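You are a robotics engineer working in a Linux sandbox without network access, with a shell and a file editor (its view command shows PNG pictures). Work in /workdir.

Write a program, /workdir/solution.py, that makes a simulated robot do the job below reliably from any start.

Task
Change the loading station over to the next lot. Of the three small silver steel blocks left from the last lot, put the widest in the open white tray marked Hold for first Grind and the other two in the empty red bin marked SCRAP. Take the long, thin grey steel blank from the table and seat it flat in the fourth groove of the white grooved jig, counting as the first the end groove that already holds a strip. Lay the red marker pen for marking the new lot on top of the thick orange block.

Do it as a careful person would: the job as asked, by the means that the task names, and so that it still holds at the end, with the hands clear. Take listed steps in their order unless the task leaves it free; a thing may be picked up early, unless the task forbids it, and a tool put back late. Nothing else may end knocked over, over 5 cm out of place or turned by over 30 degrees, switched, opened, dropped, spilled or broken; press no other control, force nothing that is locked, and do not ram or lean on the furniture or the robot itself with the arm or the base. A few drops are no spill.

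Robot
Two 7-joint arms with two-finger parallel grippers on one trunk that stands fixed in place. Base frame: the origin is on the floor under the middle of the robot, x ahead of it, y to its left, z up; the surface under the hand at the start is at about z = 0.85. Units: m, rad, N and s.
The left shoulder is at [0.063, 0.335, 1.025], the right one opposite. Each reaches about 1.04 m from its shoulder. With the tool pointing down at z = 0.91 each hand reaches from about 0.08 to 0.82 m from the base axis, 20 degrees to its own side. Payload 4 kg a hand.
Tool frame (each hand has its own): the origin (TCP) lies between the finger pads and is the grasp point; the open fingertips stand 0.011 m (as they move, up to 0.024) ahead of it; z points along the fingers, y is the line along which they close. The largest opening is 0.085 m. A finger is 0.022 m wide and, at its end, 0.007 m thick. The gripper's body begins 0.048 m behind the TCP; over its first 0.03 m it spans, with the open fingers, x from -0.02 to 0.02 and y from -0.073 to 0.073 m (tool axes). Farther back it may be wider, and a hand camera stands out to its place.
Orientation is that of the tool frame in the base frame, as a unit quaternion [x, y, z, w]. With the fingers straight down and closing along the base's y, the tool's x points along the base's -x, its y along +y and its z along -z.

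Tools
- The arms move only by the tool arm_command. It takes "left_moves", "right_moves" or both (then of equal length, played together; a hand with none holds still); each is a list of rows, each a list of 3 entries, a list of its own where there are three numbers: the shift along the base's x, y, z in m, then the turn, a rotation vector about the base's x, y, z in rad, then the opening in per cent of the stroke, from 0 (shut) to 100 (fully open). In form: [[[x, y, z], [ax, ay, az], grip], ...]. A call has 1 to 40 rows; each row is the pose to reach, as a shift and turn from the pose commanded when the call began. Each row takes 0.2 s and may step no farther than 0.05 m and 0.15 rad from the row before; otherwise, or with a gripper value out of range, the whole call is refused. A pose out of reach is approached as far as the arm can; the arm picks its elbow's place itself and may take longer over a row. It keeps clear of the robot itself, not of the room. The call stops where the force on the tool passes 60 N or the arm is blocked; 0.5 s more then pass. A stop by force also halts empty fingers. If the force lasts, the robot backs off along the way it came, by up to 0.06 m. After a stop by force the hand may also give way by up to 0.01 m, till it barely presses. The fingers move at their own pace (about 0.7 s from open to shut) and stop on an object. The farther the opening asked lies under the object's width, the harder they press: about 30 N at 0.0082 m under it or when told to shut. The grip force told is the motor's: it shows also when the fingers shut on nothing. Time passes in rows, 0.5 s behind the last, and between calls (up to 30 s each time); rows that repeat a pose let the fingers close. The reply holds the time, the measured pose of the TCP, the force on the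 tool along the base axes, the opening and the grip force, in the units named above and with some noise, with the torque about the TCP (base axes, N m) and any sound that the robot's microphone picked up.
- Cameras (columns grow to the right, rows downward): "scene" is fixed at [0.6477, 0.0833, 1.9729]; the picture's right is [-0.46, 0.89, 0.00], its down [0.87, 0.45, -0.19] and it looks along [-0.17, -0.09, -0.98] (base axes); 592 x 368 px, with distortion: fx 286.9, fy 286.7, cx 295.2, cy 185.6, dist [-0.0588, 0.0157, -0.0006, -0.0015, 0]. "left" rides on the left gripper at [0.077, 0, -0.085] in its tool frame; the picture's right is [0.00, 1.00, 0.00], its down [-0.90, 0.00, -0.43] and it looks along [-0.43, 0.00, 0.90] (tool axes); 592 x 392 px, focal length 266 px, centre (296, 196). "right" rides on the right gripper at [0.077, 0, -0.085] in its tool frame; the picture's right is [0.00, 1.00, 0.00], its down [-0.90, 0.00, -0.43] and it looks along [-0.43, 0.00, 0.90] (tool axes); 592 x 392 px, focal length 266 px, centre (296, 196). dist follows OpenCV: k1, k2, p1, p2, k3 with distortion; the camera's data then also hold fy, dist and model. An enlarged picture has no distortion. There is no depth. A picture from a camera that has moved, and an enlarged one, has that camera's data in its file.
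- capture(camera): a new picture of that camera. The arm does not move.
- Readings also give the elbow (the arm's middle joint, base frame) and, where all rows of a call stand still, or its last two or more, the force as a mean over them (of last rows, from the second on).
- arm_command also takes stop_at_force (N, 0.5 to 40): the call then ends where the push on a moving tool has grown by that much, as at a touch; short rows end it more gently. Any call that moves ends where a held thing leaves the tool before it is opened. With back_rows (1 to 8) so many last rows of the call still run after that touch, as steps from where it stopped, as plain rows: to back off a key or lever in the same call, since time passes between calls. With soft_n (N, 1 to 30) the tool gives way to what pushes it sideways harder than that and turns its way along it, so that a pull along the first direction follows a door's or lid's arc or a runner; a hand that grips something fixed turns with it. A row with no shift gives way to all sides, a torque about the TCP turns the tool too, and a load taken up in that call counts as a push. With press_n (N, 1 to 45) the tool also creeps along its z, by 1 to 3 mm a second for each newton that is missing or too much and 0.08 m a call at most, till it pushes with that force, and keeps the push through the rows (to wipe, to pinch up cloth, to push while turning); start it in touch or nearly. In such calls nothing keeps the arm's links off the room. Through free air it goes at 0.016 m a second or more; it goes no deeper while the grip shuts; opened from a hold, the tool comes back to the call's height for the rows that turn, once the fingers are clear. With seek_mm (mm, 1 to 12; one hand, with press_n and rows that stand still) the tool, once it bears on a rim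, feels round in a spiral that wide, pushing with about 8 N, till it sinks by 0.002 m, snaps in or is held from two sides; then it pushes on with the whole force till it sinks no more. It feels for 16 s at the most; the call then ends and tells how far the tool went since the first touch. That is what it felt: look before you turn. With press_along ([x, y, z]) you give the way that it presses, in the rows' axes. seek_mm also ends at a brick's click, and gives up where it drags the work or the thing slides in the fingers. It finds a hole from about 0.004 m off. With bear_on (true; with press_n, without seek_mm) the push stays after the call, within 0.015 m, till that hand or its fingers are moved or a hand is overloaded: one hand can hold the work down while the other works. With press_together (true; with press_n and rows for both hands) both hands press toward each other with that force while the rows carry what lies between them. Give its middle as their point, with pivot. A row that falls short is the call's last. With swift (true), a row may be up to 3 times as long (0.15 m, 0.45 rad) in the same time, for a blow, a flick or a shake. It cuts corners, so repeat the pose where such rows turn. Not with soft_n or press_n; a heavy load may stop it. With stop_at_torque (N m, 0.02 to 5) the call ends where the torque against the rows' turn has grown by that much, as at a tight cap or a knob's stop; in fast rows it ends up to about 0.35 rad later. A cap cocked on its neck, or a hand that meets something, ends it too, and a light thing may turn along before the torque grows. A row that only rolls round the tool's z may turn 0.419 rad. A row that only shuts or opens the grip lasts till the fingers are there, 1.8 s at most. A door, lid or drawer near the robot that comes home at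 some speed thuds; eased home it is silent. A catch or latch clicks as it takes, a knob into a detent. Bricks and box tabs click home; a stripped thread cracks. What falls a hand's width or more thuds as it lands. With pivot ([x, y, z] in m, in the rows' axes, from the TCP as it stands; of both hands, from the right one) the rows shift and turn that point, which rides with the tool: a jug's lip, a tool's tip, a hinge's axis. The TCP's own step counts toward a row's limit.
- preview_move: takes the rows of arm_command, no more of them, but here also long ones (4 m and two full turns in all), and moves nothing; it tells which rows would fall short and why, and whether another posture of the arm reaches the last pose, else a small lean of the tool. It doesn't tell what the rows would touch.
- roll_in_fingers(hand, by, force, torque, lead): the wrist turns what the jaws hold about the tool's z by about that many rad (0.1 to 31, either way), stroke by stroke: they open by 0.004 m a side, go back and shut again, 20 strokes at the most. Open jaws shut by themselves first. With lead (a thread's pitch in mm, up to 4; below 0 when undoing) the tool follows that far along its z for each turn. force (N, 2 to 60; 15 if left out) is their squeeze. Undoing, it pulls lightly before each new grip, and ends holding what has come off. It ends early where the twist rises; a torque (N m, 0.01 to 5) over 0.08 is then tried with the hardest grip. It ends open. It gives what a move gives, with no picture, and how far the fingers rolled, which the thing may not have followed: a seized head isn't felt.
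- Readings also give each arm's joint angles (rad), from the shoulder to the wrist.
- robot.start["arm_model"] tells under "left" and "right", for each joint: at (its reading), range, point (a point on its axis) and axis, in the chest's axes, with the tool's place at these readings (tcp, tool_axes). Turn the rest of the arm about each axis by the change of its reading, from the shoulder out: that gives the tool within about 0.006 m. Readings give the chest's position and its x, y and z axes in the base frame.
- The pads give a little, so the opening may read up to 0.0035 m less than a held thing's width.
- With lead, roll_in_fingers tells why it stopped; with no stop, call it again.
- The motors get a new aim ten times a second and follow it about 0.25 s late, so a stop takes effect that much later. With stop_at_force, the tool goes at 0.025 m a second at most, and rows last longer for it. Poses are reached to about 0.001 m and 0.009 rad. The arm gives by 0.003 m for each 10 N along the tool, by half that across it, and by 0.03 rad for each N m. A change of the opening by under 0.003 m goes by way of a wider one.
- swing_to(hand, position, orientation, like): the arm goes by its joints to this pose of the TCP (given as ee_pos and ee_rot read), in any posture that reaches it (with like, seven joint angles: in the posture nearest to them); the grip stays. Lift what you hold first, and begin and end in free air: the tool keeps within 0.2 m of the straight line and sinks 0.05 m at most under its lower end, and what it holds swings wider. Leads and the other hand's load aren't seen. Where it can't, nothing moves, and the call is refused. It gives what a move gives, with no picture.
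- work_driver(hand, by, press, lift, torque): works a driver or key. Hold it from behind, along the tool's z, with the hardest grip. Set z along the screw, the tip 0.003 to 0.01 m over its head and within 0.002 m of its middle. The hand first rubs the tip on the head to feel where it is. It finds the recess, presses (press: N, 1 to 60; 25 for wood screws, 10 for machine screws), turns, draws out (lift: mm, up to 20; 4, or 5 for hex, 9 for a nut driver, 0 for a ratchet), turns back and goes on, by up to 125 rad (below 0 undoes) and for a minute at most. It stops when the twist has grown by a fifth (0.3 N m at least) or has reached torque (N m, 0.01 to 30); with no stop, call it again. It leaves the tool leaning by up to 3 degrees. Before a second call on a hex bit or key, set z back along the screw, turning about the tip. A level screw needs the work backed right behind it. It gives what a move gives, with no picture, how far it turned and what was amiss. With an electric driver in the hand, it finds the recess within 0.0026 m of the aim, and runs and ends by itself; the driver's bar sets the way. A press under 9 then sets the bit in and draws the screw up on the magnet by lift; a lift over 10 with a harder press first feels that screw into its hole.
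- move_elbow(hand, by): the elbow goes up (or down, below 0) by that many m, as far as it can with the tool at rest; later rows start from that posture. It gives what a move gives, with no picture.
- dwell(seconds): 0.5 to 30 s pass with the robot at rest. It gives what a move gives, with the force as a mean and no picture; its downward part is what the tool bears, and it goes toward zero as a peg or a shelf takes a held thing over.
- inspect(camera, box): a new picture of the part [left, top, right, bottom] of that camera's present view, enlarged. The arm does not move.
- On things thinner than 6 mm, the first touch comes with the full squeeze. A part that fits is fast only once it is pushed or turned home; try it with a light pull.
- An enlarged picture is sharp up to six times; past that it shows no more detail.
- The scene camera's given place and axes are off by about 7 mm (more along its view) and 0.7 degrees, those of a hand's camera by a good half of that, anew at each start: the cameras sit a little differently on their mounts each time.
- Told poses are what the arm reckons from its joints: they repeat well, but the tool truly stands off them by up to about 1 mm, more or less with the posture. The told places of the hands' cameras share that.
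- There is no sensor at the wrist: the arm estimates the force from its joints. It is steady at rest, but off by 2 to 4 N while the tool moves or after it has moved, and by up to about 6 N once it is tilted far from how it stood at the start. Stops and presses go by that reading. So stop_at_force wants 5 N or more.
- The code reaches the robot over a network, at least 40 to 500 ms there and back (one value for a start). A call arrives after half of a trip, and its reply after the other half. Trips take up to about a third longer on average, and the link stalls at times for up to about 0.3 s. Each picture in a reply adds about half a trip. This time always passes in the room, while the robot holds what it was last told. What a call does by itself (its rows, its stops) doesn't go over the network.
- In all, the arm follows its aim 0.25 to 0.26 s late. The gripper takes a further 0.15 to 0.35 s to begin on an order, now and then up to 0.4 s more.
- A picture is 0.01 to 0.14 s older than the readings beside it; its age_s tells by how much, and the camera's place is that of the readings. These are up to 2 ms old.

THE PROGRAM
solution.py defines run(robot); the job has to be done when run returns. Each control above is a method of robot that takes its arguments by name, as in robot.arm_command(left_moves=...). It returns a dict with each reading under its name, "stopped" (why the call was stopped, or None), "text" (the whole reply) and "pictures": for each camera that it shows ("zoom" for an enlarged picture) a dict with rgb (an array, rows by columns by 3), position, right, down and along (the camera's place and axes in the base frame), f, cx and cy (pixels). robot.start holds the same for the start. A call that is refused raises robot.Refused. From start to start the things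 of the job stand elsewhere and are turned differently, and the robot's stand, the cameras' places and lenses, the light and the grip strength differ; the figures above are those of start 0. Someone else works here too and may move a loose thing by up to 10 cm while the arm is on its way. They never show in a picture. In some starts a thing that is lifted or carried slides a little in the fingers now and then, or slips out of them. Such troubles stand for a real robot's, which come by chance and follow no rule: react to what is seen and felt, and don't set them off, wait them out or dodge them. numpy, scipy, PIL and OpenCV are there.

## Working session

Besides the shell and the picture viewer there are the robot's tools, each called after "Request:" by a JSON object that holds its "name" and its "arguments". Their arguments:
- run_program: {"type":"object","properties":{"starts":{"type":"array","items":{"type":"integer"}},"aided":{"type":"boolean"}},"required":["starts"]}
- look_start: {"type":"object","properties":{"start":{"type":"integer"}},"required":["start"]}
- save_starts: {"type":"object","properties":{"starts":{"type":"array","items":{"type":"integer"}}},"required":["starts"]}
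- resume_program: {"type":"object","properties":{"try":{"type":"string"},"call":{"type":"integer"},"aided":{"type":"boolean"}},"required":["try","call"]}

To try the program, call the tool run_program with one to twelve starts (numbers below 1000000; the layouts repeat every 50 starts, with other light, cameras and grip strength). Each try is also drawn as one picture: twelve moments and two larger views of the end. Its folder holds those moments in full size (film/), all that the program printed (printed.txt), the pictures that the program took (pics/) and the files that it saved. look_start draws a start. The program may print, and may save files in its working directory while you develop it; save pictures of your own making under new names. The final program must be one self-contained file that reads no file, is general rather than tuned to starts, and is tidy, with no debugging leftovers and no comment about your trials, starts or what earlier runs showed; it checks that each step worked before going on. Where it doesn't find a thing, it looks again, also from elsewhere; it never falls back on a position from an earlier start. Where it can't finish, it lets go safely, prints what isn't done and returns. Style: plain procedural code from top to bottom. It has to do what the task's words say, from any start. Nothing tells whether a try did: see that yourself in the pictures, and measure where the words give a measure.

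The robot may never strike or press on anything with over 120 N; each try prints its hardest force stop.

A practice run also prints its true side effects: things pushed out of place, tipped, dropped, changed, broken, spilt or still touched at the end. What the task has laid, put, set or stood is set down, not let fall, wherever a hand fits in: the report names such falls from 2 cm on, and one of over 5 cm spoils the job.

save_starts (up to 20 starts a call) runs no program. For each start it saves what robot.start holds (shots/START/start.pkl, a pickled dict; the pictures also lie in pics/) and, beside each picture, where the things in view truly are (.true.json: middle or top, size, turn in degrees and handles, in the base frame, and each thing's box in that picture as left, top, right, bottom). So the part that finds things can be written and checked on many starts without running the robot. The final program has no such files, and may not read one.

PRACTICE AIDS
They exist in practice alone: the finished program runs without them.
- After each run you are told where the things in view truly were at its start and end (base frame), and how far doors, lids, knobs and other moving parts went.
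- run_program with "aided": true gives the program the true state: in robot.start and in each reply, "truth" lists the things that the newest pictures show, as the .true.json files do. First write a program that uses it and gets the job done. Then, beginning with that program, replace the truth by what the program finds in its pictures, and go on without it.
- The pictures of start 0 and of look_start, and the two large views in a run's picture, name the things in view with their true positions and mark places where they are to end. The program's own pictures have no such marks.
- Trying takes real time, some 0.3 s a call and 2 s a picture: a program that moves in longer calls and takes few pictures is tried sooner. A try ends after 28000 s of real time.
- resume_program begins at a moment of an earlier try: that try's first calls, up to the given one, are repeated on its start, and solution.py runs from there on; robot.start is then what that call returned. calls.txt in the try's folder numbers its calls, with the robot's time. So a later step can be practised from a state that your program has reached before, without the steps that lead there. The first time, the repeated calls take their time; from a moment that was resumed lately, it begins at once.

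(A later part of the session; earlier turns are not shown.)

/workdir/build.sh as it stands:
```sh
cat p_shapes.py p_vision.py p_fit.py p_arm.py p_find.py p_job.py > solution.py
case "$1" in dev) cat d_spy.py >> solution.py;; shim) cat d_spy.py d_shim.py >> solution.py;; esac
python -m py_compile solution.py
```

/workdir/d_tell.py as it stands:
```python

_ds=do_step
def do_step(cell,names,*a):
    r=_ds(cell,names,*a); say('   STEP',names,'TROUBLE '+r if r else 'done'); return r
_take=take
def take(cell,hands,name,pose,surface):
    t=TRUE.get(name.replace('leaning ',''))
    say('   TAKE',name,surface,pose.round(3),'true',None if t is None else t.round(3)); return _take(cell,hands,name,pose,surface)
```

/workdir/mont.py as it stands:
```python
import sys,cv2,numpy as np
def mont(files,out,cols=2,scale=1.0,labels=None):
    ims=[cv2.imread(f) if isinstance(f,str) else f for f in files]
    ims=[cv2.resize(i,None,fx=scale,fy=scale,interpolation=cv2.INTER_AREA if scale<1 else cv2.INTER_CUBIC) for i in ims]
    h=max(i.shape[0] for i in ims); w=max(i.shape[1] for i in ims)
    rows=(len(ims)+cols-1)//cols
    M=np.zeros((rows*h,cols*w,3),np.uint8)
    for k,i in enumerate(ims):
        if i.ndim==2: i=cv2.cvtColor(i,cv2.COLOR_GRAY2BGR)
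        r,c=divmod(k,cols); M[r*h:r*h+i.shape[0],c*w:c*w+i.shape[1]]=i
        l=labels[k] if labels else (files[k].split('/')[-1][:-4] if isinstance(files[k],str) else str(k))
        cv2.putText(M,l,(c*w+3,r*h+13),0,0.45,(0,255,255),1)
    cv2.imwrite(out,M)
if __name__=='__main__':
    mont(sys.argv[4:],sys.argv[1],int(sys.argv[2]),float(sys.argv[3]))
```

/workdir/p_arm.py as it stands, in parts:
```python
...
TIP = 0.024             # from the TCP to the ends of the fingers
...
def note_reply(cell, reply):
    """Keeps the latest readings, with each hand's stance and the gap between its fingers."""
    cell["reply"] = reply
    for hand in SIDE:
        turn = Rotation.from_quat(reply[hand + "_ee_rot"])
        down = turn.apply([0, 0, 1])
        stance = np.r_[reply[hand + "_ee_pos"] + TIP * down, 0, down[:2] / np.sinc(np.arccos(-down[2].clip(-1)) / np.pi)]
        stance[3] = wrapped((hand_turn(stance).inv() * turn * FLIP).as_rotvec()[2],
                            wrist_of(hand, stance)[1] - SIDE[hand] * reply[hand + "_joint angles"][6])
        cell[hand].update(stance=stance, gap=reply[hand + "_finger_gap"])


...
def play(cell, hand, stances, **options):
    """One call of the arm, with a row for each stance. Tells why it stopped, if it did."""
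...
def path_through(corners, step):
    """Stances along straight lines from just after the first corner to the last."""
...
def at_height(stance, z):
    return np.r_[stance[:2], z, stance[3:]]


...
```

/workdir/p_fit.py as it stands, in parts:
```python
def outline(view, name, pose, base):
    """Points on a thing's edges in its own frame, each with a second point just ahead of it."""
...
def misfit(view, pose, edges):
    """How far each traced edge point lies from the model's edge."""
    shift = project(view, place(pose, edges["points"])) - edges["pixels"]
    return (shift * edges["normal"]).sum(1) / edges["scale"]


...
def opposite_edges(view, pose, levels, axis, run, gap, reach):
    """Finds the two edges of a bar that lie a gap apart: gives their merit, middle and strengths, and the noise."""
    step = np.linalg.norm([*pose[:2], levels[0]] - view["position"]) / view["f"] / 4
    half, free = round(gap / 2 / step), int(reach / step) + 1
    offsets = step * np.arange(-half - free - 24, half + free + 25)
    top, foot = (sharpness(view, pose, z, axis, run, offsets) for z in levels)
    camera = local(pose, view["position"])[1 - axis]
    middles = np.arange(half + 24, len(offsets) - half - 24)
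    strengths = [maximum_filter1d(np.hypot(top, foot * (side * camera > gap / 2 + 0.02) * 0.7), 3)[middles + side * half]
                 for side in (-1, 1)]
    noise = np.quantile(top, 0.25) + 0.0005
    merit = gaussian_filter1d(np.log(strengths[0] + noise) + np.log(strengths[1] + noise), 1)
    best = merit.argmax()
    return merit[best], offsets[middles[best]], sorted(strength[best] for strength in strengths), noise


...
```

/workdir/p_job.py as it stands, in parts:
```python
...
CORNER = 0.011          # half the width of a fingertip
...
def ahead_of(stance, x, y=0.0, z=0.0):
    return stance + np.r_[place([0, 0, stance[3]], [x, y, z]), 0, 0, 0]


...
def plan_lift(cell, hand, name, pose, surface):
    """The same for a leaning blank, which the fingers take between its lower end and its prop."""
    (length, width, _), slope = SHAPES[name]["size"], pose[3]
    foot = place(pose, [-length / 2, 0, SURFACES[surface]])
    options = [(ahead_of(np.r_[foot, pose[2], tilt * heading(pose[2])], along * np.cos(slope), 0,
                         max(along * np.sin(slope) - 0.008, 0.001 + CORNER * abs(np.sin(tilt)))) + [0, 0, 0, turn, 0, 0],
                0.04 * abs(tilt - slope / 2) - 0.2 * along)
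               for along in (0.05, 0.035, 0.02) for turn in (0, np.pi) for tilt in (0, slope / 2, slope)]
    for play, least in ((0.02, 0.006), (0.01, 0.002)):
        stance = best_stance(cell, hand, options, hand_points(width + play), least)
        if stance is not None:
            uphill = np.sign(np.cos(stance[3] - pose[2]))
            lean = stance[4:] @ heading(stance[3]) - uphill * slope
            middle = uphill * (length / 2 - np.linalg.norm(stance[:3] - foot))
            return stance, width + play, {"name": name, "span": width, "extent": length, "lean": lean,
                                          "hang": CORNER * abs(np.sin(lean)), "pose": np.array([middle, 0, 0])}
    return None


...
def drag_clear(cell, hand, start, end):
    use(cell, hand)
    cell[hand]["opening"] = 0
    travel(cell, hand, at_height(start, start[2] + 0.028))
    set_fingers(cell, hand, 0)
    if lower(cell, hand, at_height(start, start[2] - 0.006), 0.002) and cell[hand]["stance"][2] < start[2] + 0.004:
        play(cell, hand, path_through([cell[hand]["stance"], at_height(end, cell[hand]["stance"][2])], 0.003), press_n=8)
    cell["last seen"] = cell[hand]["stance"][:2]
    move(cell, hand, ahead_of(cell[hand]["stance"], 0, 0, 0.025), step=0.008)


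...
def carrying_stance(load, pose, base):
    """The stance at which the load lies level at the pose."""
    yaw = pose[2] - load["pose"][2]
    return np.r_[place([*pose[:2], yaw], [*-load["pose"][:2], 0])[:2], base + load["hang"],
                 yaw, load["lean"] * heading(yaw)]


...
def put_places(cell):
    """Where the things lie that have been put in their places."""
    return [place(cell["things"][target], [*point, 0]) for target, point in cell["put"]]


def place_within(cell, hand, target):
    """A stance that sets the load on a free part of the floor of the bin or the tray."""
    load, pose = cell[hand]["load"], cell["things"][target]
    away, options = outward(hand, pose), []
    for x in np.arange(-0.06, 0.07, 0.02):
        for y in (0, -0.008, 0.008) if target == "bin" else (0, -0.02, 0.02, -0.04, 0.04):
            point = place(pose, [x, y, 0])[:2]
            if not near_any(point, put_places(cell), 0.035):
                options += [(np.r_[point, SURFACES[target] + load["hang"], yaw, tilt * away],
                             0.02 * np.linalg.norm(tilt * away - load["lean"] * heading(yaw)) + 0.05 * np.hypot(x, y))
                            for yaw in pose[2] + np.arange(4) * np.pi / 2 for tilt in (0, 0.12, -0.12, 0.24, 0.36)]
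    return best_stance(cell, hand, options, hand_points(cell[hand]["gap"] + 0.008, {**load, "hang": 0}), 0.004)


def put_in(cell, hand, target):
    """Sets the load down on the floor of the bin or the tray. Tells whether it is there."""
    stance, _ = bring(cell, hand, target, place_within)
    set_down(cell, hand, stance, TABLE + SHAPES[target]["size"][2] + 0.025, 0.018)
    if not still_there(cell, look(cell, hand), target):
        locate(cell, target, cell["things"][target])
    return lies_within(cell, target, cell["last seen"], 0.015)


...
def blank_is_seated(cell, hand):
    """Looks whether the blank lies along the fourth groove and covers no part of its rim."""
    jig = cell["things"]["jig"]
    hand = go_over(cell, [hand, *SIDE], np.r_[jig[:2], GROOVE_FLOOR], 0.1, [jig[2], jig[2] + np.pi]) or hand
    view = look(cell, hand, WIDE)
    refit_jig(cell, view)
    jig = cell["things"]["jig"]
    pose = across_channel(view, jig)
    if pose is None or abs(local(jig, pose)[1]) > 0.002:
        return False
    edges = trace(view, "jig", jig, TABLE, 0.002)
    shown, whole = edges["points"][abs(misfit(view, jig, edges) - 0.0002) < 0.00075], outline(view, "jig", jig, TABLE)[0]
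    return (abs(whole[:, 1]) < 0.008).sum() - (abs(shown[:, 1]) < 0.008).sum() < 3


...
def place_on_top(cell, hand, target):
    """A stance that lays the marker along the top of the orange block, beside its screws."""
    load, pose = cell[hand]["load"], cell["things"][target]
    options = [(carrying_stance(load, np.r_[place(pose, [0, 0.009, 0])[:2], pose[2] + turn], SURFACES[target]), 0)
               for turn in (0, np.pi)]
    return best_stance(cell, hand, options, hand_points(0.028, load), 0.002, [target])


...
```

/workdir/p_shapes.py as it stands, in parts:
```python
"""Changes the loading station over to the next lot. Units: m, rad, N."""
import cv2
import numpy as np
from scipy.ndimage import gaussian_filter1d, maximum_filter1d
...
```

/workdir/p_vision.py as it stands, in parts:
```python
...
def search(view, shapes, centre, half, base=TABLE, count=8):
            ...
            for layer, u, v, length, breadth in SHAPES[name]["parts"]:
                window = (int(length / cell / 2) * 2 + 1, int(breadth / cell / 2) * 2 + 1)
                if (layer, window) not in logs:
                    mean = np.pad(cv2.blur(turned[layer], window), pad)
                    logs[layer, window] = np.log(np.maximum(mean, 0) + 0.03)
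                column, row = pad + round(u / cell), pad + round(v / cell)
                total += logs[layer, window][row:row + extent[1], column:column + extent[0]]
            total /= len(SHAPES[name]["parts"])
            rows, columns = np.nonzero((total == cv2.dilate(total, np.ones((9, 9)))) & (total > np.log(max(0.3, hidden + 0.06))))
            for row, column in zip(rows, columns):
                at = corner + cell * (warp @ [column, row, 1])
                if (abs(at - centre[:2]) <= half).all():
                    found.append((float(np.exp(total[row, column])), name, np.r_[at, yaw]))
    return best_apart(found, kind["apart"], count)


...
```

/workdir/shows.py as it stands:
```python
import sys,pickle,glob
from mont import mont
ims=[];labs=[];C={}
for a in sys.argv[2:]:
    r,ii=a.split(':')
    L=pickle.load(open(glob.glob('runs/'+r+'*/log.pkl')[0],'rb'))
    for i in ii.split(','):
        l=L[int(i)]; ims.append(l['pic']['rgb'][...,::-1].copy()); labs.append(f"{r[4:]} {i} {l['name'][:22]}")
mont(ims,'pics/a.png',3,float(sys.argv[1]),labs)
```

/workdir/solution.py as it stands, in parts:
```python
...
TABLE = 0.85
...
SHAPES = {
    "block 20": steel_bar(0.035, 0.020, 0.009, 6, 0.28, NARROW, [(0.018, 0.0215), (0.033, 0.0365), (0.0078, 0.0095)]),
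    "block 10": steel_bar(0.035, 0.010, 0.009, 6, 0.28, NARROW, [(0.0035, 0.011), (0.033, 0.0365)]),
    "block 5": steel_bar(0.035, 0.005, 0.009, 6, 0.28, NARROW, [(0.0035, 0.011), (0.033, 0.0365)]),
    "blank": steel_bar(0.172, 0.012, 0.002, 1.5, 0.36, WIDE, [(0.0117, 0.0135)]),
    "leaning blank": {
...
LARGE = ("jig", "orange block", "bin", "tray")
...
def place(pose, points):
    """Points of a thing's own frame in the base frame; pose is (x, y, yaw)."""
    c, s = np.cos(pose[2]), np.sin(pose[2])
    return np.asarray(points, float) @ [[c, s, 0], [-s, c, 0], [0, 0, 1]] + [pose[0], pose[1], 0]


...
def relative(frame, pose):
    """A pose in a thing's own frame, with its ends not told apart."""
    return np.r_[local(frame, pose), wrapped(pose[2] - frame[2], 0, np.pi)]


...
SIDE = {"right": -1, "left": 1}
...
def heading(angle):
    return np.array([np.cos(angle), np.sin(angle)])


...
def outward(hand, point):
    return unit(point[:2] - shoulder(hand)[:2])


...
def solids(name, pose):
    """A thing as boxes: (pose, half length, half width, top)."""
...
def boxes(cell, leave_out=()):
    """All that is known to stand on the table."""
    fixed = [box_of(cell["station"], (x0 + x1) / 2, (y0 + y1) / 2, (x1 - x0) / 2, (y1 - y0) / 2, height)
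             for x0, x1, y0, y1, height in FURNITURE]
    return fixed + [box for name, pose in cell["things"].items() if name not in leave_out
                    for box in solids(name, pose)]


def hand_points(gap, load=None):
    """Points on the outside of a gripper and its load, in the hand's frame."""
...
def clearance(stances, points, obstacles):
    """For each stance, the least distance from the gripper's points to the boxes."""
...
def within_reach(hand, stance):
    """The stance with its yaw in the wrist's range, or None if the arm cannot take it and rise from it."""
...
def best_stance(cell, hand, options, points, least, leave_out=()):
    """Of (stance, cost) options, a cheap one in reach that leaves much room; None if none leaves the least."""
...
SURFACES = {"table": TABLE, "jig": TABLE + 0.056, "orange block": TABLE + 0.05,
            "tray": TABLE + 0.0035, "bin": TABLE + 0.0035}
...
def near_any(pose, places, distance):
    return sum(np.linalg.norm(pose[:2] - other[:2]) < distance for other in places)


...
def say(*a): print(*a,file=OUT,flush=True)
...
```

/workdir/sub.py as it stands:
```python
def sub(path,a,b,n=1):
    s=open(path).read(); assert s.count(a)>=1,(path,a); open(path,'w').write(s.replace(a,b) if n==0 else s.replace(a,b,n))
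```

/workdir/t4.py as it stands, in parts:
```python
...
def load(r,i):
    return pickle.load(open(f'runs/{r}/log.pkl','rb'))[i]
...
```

```bash
cd /workdir; grep -n "PIC.*bin" runs/041_start30/say.txt | head -8; python shows.py 0.9 041_start30:11,12,21,22,23,24; cat > t17.py <<'EOF'
from t3 import *
import solution as S
np.set_printoptions(linewidth=250,suppress=True,precision=3)
L=pickle.load(open('runs/041_start30/log.pkl','rb'))
l=[l for l in L if l['name'].startswith('bring:bin')][0]
cell={'things':dict(l['things']),'station':l['station'],'right':l['hand'],'put':[]}
hand='right'; load=cell[hand]['load']; pose=cell['things']['bin']; print(pose,relative(cell['station'],pose),load)
away=outward(hand,pose)
pts=hand_points(0.018,{**load,'hang':0})
for x in np.arange(-0.1,0.11,0.02):
    row=[]
    for y in (0,-0.008,0.008,-0.016,0.016):
        p=place(pose,[x,y,0])[:2]
        st=[within_reach(hand,np.r_[p,0.855,yaw,t*away]) for yaw in pose[2]+np.arange(4)*np.pi/2 for t in (0,0.12,-0.12,0.24,0.36)]
        st=[s for s in st if s is not None]
        row.append(clearance(st,pts,boxes(cell)).max()*1000); row.append(clearance(st,pts,solids('bin',pose)).max()*1000)
    print(round(x,2),place(pose,[x,0,0]),np.round(row,1))
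EOF
python t17.py
```

```text
21:#19 PIC 11 right look_closely:['bin']
24:#21 PIC 12 right look_closely:['bin']
85:#63 PIC 24 right bring:bin
94:#70 PIC 25 right put_in:bin
98:#72 PIC 26 right look_closely:['bin']
101:#74 PIC 27 right look_closely:['bin']
104:#76 PIC 28 right look_closely:['bin']
136:#98 PIC 31 right look_closely:['bin']
[ 0.666 -0.263  1.58 ] [ 0.232 -0.075 -1.555] {'name': 'block 5', 'span': 0.005, 'extent': 0.035, 'hang': np.float64(0.004185362638745693), 'pose': array([-0.006,  0.   ,  0.   ]), 'lean': np.float64(-0.2), 'least gap': 0.0017999999999999995}
-0.1 [ 0.667 -0.363  0.   ] [-17.7  -0.  -17.7  -0.  -17.8  -0.8 -18.7  -0.  -17.9  -1. ]
-0.08 [ 0.666 -0.343  0.   ] [-1.8  1.8 -2.2  1.8 -2.2  1.8 -2.7  0.7 -2.2  1.8]
-0.06 [ 0.666 -0.323  0.   ] [-1.8 15.  -1.7 14.  -2.2  9.1 -1.6  6.  -2.2 11.4]
-0.04 [ 0.666 -0.303  0.   ] [ 7.8 15.   9.1 14.   7.   9.1  5.6  6.   6.6 11.4]
-0.02 [ 0.666 -0.283  0.   ] [-2.9 15.  -1.7 14.  -2.5  9.1 -1.6  6.  -2.2 11.4]
0.0 [ 0.666 -0.263  0.   ] [-2.9 15.  -1.7 14.  -2.5  9.1 -1.6  6.  -2.2 11.4]
0.02 [ 0.666 -0.243  0.   ] [-2.9 15.  -1.7 14.  -2.5  9.1 -1.6  6.  -2.2 11.4]
0.04 [ 0.665 -0.223  0.   ] [-2.9 15.  -1.7 14.  -2.5  9.1 -1.6  6.  -2.2 11.4]
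0.06 [ 0.665 -0.203  0.   ] [-2.9 15.  -1.7 14.  -2.5  9.1 -1.6  6.  -2.2 11.4]
0.08 [ 0.665 -0.183  0.   ] [ 2.8  2.8  2.8  2.8  1.8  1.8  1.4  1.8 -1.  -0.5]
0.1 [ 0.665 -0.163  0.   ] [-1.8 -1.8 -1.7 -1.7 -1.8 -1.8 -1.6 -1.6 -0.8 -0.8]
```

View /workdir/pics/a.png

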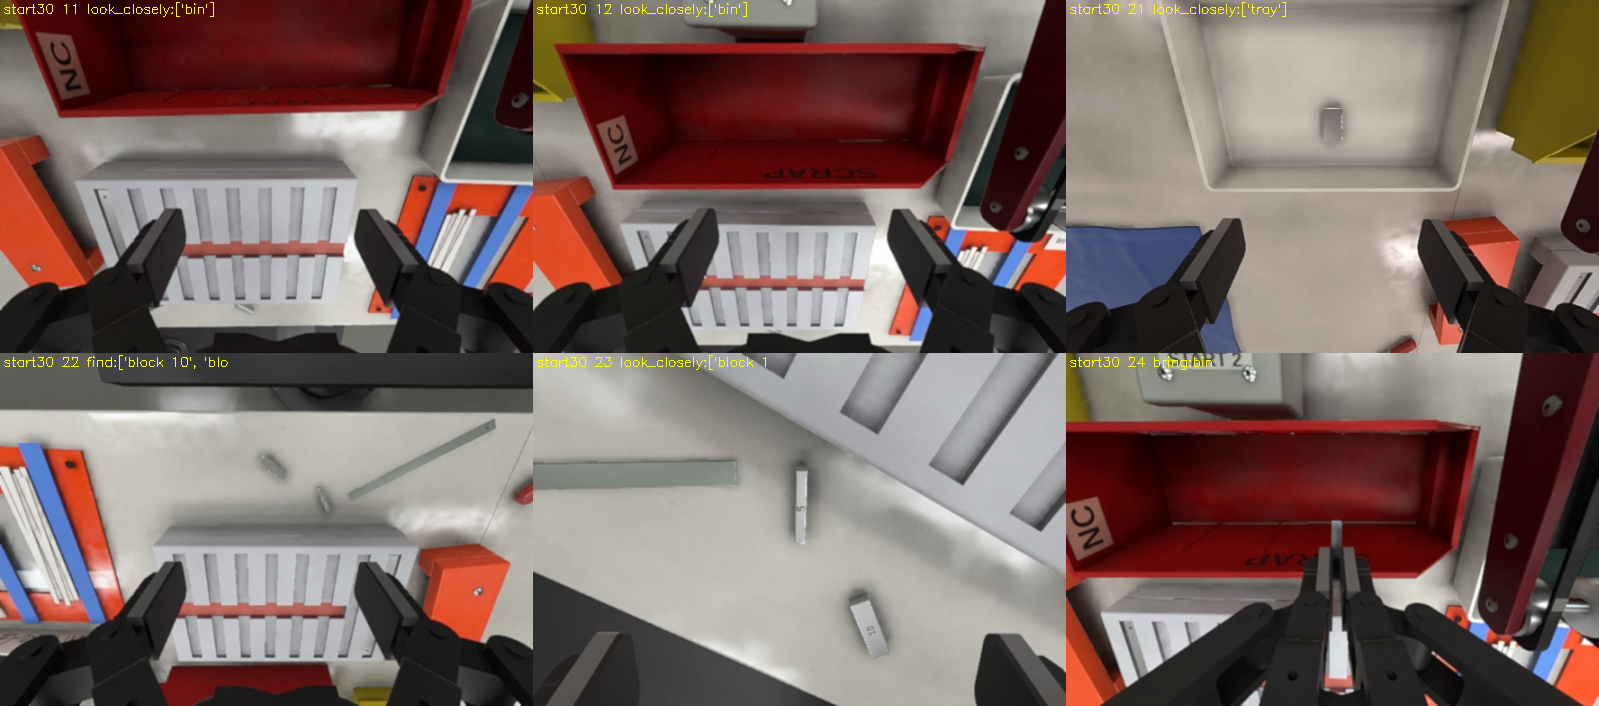

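```bash
cd /workdir; cat > e3.py <<'EOF'
from sub import sub
s=open('p_job.py').read()
a=s.index('def place_within('); b=s.index('def put_in(')
s=s[:a]+'''def place_within(cell, hand, target):
    """A stance that sets the load on the floor of the bin or the tray, if possible apart from what lies there."""
    load, pose = cell[hand]["load"], cell["things"][target]
    away, points = outward(hand, pose), hand_points(cell[hand]["gap"] + 0.008, {**load, "hang": 0})
    turns = [(quarter * np.pi / 2 + askew, abs(askew)) for quarter in range(4) for askew in (0, -0.2, 0.2, -0.35, 0.35)]
    options = []
    for x in np.arange(-0.06, 0.07, 0.02):
        for y in (0, -0.008, 0.008) if target == "bin" else (0, -0.02, 0.02, -0.04, 0.04):
            point = place(pose, [x, y, SURFACES[target] + load["hang"]])
            cost = 0.05 * np.hypot(x, y) + 0.03 * near_any(point, put_places(cell), 0.035)
            options += [(np.r_[point, pose[2] + turn, tilt * away],
                         cost + 0.01 * askew + 0.02 * np.linalg.norm(tilt * away - load["lean"] * heading(pose[2] + turn)))
                        for turn, askew in turns for tilt in (0, 0.12, -0.12, 0.24, 0.36)]
    return best_stance(cell, hand, options, points, 0.004)


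'''+s[b:]
open('p_job.py','w').write(s)
EOF
python e3.py; ./build.sh dev; cat > t18.py <<'EOF'
import glob,pickle,numpy as np
from solution import *
np.set_printoptions(linewidth=250,suppress=True,precision=3)
import os
R={}
for f in sorted(glob.glob('runs/0[234]*/say.txt')):
    d=os.path.dirname(f); s=int(d.split('start')[1])%50
    if s in R or not os.path.exists(d+'/log.pkl'): continue
    L=pickle.load(open(d+'/log.pkl','rb')); T={}
    for l in L:
        for k,v in l['true'].items(): T.setdefault(k,v)
    if all(k in T for k in LARGE): R[s]=T
pickle.dump(R,open('layouts.pkl','wb'))
for s,T in sorted(R.items()):
    j=np.r_[T['jig'][:2],0]
    print(s,j[:2],*[f"{k[:4]} {relative(j,T[k][:3]).round(3).tolist()}" for k in ('bin','tray','orange block')])
EOF
python t18.py
```

```text
0 [ 0.536 -0.136] bin [0.174, -0.075, -1.571] tray [0.238, 0.423, 0.017] oran [0.023, 0.177, 0.0]
1 [ 0.536 -0.186] bin [0.174, -0.075, -1.571] tray [0.288, 0.418, -1.571] oran [0.023, 0.177, 0.0]
2 [ 0.536 -0.186] bin [0.174, -0.075, -1.571] tray [0.288, 0.418, -1.571] oran [0.038, 0.201, -0.035]
3 [ 0.386 -0.086] bin [0.21, -0.048, 1.257] tray [0.288, 0.418, -1.571] oran [0.023, 0.177, 0.0]
4 [ 0.486 -0.136] bin [0.174, -0.075, -1.571] tray [0.288, 0.418, -1.571] oran [0.063, 0.209, -0.157]
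5 [ 0.486 -0.136] bin [0.189, -0.058, 1.484] tray [0.247, 0.402, 1.169] oran [0.023, 0.177, 0.0]
6 [ 0.486 -0.186] bin [0.174, -0.075, -1.571] tray [0.284, 0.435, -1.344] oran [0.045, 0.248, -0.035]
7 [ 0.486 -0.236] bin [0.174, -0.075, -1.571] tray [0.288, 0.418, -1.571] oran [0.023, 0.177, 0.0]
8 [ 0.486 -0.186] bin [0.174, -0.075, -1.571] tray [0.288, 0.418, -1.571] oran [0.023, 0.177, 0.0]
9 [ 0.486 -0.186] bin [0.197, -0.091, -1.501] tray [0.288, 0.418, -1.571] oran [0.048, 0.267, 0.611]
10 [ 0.436 -0.136] bin [0.236, -0.096, -1.571] tray [0.288, 0.418, -1.571] oran [0.023, 0.177, 0.0]
11 [ 0.486 -0.236] bin [0.174, -0.075, -1.571] tray [0.247, 0.403, -1.1] oran [0.023, 0.177, 0.0]
12 [ 0.436 -0.136] bin [0.174, -0.075, -1.571] tray [0.288, 0.418, -1.571] oran [0.023, 0.177, 0.0]
13 [ 0.486 -0.236] bin [0.174, -0.075, -1.571] tray [0.255, 0.423, 0.14] oran [0.023, 0.177, 0.0]
14 [ 0.486 -0.186] bin [0.199, -0.065, 1.361] tray [0.228, 0.417, 1.501] oran [0.023, 0.177, 0.0]
15 [ 0.436 -0.236] bin [0.174, -0.075, -1.571] tray [0.265, 0.394, 1.501] oran [0.023, 0.177, 0.0]
16 [ 0.486 -0.186] bin [0.174, -0.075, -1.571] tray [0.276, 0.431, -1.257] oran [0.023, 0.177, 0.0]
17 [ 0.486 -0.236] bin [0.198, -0.072, -1.466] tray [0.263, 0.432, -0.017] oran [0.043, 0.196, -0.035]
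18 [ 0.486 -0.136] bin [0.174, -0.075, -1.571] tray [0.239, 0.391, 1.536] oran [0.023, 0.177, 0.0]
19 [ 0.486 -0.236] bin [0.174, -0.075, -1.571] tray [0.288, 0.418, -1.571] oran [0.023, 0.177, 0.0]
20 [ 0.486 -0.136] bin [0.195, -0.064, 1.414] tray [0.237, 0.407, -1.379] oran [0.023, 0.177, 0.0]
21 [ 0.486 -0.236] bin [0.174, -0.075, -1.571] tray [0.288, 0.418, -1.571] oran [-0.01, 0.198, 0.087]
22 [ 0.536 -0.236] bin [0.174, -0.075, -1.571] tray [0.288, 0.418, -1.571] oran [0.023, 0.177, 0.0]
23 [ 0.486 -0.236] bin [0.174, -0.075, -1.571] tray [0.254, 0.419, 1.466] oran [0.023, 0.177, 0.0]
24 [ 0.436 -0.136] bin [0.174, -0.075, -1.571] tray [0.251, 0.385, -1.501] oran [0.023, 0.177, 0.0]
25 [ 0.536 -0.186] bin [0.212, -0.067, 1.326] tray [0.229, 0.375, 0.07] oran [0.023, 0.177, 0.0]
26 [ 0.486 -0.186] bin [0.174, -0.075, -1.571] tray [0.288, 0.418, -1.571] oran [0.023, 0.177, 0.0]
27 [ 0.536 -0.236] bin [0.174, -0.075, -1.571] tray [0.288, 0.418, -1.571] oran [0.056, 0.262, -0.017]
28 [ 0.436 -0.236] bin [0.216, -0.065, 1.379] tray [0.233, 0.405, -0.489] oran [0.023, 0.177, 0.0]
29 [ 0.486 -0.236] bin [0.174, -0.075, -1.571] tray [0.248, 0.42, 0.227] oran [0.023, 0.177, 0.0]
30 [ 0.436 -0.186] bin [0.232, -0.077, -1.553] tray [0.288, 0.418, -1.571] oran [0.03, 0.226, 0.122]
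31 [ 0.436 -0.186] bin [0.174, -0.075, -1.571] tray [0.311, 0.446, -1.553] oran [-0.007, 0.225, 0.035]
32 [ 0.436 -0.236] bin [0.174, -0.075, -1.571] tray [0.288, 0.418, -1.571] oran [0.045, 0.265, 0.07]
33 [ 0.486 -0.186] bin [0.174, -0.075, -1.571] tray [0.267, 0.427, 1.484] oran [0.023, 0.177, 0.0]
```

```bash
cd /workdir; cat > t19.py <<'EOF'
import numpy as np,time,sys
from solution import *
from multiprocessing import Pool
np.set_printoptions(linewidth=250,suppress=True,precision=3)
def free(cell,name):
    L,W,H=SHAPES[name]['size']
    pts=np.array([(x*L/2,y*W/2,0) for x in np.linspace(-1,1,25) for y in (-1,1)]+[(x*L/2,y*W/2,0) for y in np.linspace(-1,1,15) for x in (-1,1)])
    p=cell['things'][name]
    return clearance([np.r_[p[:2],TABLE+0.02,p[2],0,0]],pts,boxes(cell,[name]))[0]>-0.008
def one(seed):
    rng=np.random.default_rng(seed)
    jig=np.array([rng.choice([.386,.436,.486,.536,.536]),rng.choice([-.086,-.136,-.186,-.236]),0])
    th={'jig':jig,'bin':jig+[.174,-.075,np.pi/2],'tray':jig+[.288,.418,np.pi/2],'orange block':jig+[.023,.177,0]}
    cell={'station':jig,'things':th,'put':[]}
    for n,lo,hi in (('bin',[.15,-.12,np.pi/2-.4],[.24,0,np.pi/2+.4]),('tray',[.18,.33,0],[.34,.5,np.pi]),('orange block',[-.07,.17,-.8],[.1,.29,.8])):
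        for k in range(200):
            th[n]=jig+rng.uniform(lo,hi)+[0,0,np.pi*rng.integers(2)]
            if free(cell,n): break
    out=[]
    for h in SIDE: cell[h]={'stance':np.array([.38,SIDE[h]*.65,1.06,SIDE[h]*2,0,0]),'short of':[],'gap':.01}
    for n,name,span,ext,plan,lean in (('bin','block 10',.01,.035,place_within,0),('bin','block 10',.035,.01,place_within,0),('tray','block 20',.02,.035,place_within,0),('orange block','marker',.018,.135,place_on_top,0),('jig','blank',.012,.172,place_in_groove,-.3)):
        ok=[]
        for h in SIDE:
            cell[h]['gap']=span; cell[h]['load']={'name':name,'span':span,'extent':ext,'hang':.002,'pose':np.array([.003*(n=='jig'),0,0]),'lean':lean}
            ok.append(plan(cell,h,n) is not None)
        out.append(ok)
        if not any(ok): print(seed,n,span,jig,th[n]-jig,flush=True)
    return out
if __name__=='__main__':
    t=time.time()
    with Pool(2) as p: R=np.array(p.map(one,range(int(sys.argv[1]))))
    print(R.mean(0),R.any(2).mean(0),time.time()-t)
EOF
OMP_NUM_THREADS=1 timeout 570 python t19.py 100
```

```text
28 tray 0.02 [ 0.536 -0.236  0.   ] [0.334 0.433 4.813]
29 tray 0.02 [ 0.536 -0.086  0.   ] [0.331 0.421 1.52 ]
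53 bin 0.01 [ 0.536 -0.086  0.   ] [ 0.224 -0.045  1.551]
53 bin 0.035 [ 0.536 -0.086  0.   ] [ 0.224 -0.045  1.551]
55 orange block 0.018 [ 0.536 -0.236  0.   ] [0.095 0.241 3.154]
98 orange block 0.018 [ 0.436 -0.236  0.   ] [-0.001  0.285  0.597]
[[0.99 0.16]
 [0.99 0.16]
 [0.11 0.98]
 [0.73 0.97]
 [1.   0.87]] [0.99 0.99 0.98 0.98 1.  ] 278.164345741272
```

```bash
cd /workdir; cat > e4.py <<'EOF'
from sub import sub
s=open('p_job.py').read()
a=s.index('def place_within('); b=s.index('def put_in(')
s=s[:a]+'''def place_within(cell, hand, target):
    """A stance that sets the load on the floor of the bin or the tray, if possible apart from what lies there."""
    load, pose = cell[hand]["load"], cell["things"][target]
    away, options = outward(hand, pose), []
    sideways, askews = ((0.008,), (0, -0.2, 0.2, -0.35, 0.35)) if target == "bin" else ((0.02, 0.04, 0.055), (0,))
    for x, y in product(np.arange(-0.06, 0.07, 0.02), np.r_[0, sideways, np.negative(sideways)]):
        point = place(pose, [x, y, SURFACES[target] + load["hang"]])
        cost = 0.05 * np.hypot(x, y) + 0.03 * near_any(point, put_places(cell), 0.035)
        for quarter, askew, tilt in product(range(4), askews, (0, 0.12, -0.12, 0.24, 0.36, 0.48)):
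            yaw = pose[2] + quarter * np.pi / 2 + askew
            tipped = np.linalg.norm(tilt * away - load["lean"] * heading(yaw))
            options.append((np.r_[point, yaw, tilt * away], cost + 0.01 * abs(askew) + 0.02 * tipped))
    return best_stance(cell, hand, options, hand_points(cell[hand]["gap"] + 0.008, {**load, "hang": 0}), 0.004)


'''+s[b:]
open('p_job.py','w').write(s)
sub('p_shapes.py','import cv2\n','from itertools import product\n\nimport cv2\n')
sub('p_job.py','''    options = [(carrying_stance(load, np.r_[place(pose, [0, 0.009, 0])[:2], pose[2] + turn], SURFACES[target]), 0)
               for turn in (0, np.pi)]
''','''    options = [(carrying_stance(load, np.r_[place(pose, [x, 0.009, 0])[:2], pose[2] + turn], SURFACES[target]), abs(x))
               for x in (0, -0.012, 0.012, -0.024, 0.024) for turn in (0, np.pi)]
''')
EOF
python e4.py; ./build.sh dev; cat > t20.py <<'EOF'
from t19 import *
for s in (28,29,53,55,3,4): t=time.time(); print(s,one(s),time.time()-t)
EOF
python t20.py; awk 'length>120{print FILENAME":"FNR": "length}' p_*.py; python -m pyflakes solution.py 2>&1 | head
```

```text
28 [[True, False], [True, False], [False, True], [False, True], [True, False]] 4.553319454193115
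29 [[True, False], [True, False], [False, True], [True, True], [True, True]] 3.766643524169922
53 bin 0.01 [ 0.536 -0.086  0.   ] [ 0.224 -0.045  1.551]
53 bin 0.035 [ 0.536 -0.086  0.   ] [ 0.224 -0.045  1.551]
53 [[False, False], [False, False], [False, True], [False, True], [True, True]] 3.0843966007232666
55 [[True, False], [True, False], [True, True], [True, True], [True, False]] 3.593010902404785
3 [[True, False], [True, False], [False, True], [False, True], [True, True]] 4.4318153858184814
4 [[True, False], [True, False], [False, True], [True, True], [True, False]] 3.8713393211364746
p_arm.py:47: 121
p_fit.py:85: 121
p_job.py:51: 121
p_job.py:123: 121
p_job.py:309: 121
p_vision.py:164: 129
python3.13: No module named pyflakes
```

```bash
cd /workdir; cat > e5.py <<'EOF'
from sub import sub
sub('p_arm.py','''        stance = np.r_[reply[hand + "_ee_pos"] + TIP * down, 0, down[:2] / np.sinc(np.arccos(-down[2].clip(-1)) / np.pi)]
''','''        tilt = down[:2] / np.sinc(np.arccos(-down[2].clip(-1)) / np.pi)
        stance = np.r_[reply[hand + "_ee_pos"] + TIP * down, 0, tilt]
''')
sub('p_fit.py','''    strengths = [maximum_filter1d(np.hypot(top, foot * (side * camera > gap / 2 + 0.02) * 0.7), 3)[middles + side * half]
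                 for side in (-1, 1)]
''','''    strengths = [maximum_filter1d(np.hypot(top, 0.7 * foot) if side * camera > gap / 2 + 0.02 else abs(top), 3)
                 [middles + side * half] for side in (-1, 1)]
''')
sub('p_job.py','''    options = [(ahead_of(np.r_[foot, pose[2], tilt * heading(pose[2])], along * np.cos(slope), 0,
                         max(along * np.sin(slope) - 0.008, 0.001 + CORNER * abs(np.sin(tilt)))) + [0, 0, 0, turn, 0, 0],
                0.04 * abs(tilt - slope / 2) - 0.2 * along)
               for along in (0.05, 0.035, 0.02) for turn in (0, np.pi) for tilt in (0, slope / 2, slope)]
''','''    options = []
    for along, turn, tilt in product((0.05, 0.035, 0.02), (0, np.pi), (0, slope / 2, slope)):
        rise = max(along * np.sin(slope) - 0.008, 0.001 + CORNER * abs(np.sin(tilt)))
        point = foot + np.r_[along * np.cos(slope) * heading(pose[2]), rise]
        options.append((np.r_[point, pose[2] + turn, tilt * heading(pose[2])],
                        0.04 * abs(tilt - slope / 2) - 0.2 * along))
''')
sub('p_job.py','''        play(cell, hand, path_through([cell[hand]["stance"], at_height(end, cell[hand]["stance"][2])], 0.003), press_n=8)
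''','''        touch = cell[hand]["stance"]
        play(cell, hand, path_through([touch, at_height(end, touch[2])], 0.003), press_n=8)
''')
sub('p_job.py','''    shown, whole = edges["points"][abs(misfit(view, jig, edges) - 0.0002) < 0.00075], outline(view, "jig", jig, TABLE)[0]
''','''    shown = edges["points"][abs(misfit(view, jig, edges) - 0.0002) < 0.00075]
    whole, _ = outline(view, "jig", jig, TABLE)
''')
sub('p_vision.py','''            rows, columns = np.nonzero((total == cv2.dilate(total, np.ones((9, 9)))) & (total > np.log(max(0.3, hidden + 0.06))))
            for row, column in zip(rows, columns):
''','''            peaks = (total == cv2.dilate(total, np.ones((9, 9)))) & (total > np.log(max(0.3, hidden + 0.06)))
            for row, column in np.argwhere(peaks):
''')
EOF
python e5.py; ./build.sh; awk 'length>120{print FILENAME":"FNR": "length}' p_*.py; python - <<'EOF'
import ast,re
s=open('/workdir/solution.py').read(); t=ast.parse(s)
for n in t.body:
    names=[n.name] if isinstance(n,ast.FunctionDef) else [x.id for tt in getattr(n,'targets',[]) for x in ast.walk(tt) if isinstance(x,ast.Name)]
    for nm in names:
        if len(re.findall(r'\b'+nm+r'\b',s))<2: print('unused',nm)
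    if isinstance(n,ast.FunctionDef):
        st={x.id for x in ast.walk(n) if isinstance(x,ast.Name) and isinstance(x.ctx,ast.Store)}|{a.arg for a in n.args.args}
        ld={x.id for x in ast.walk(n) if isinstance(x,ast.Name) and isinstance(x.ctx,ast.Load)}
        if st-ld-{'_'}: print(n.name,st-ld)
L=s.split('\n')
for i,l in enumerate(L):
    if l.startswith(('def ','# -----')) and not (L[i-1]=='' and (L[i-2]=='' or L[i-2].startswith('#'))): print(i,l)
    if i>2 and l=='' and L[i-1]=='' and L[i-2]=='': print('3 blank',i)
print(len(L))
EOF
```

```text
1481
```

```bash
cd /workdir; mkdir -p old/v7; cp p_*.py old/v7; ./build.sh dev; cat d_tell.py >> solution.py
```

```text
(no output)
```

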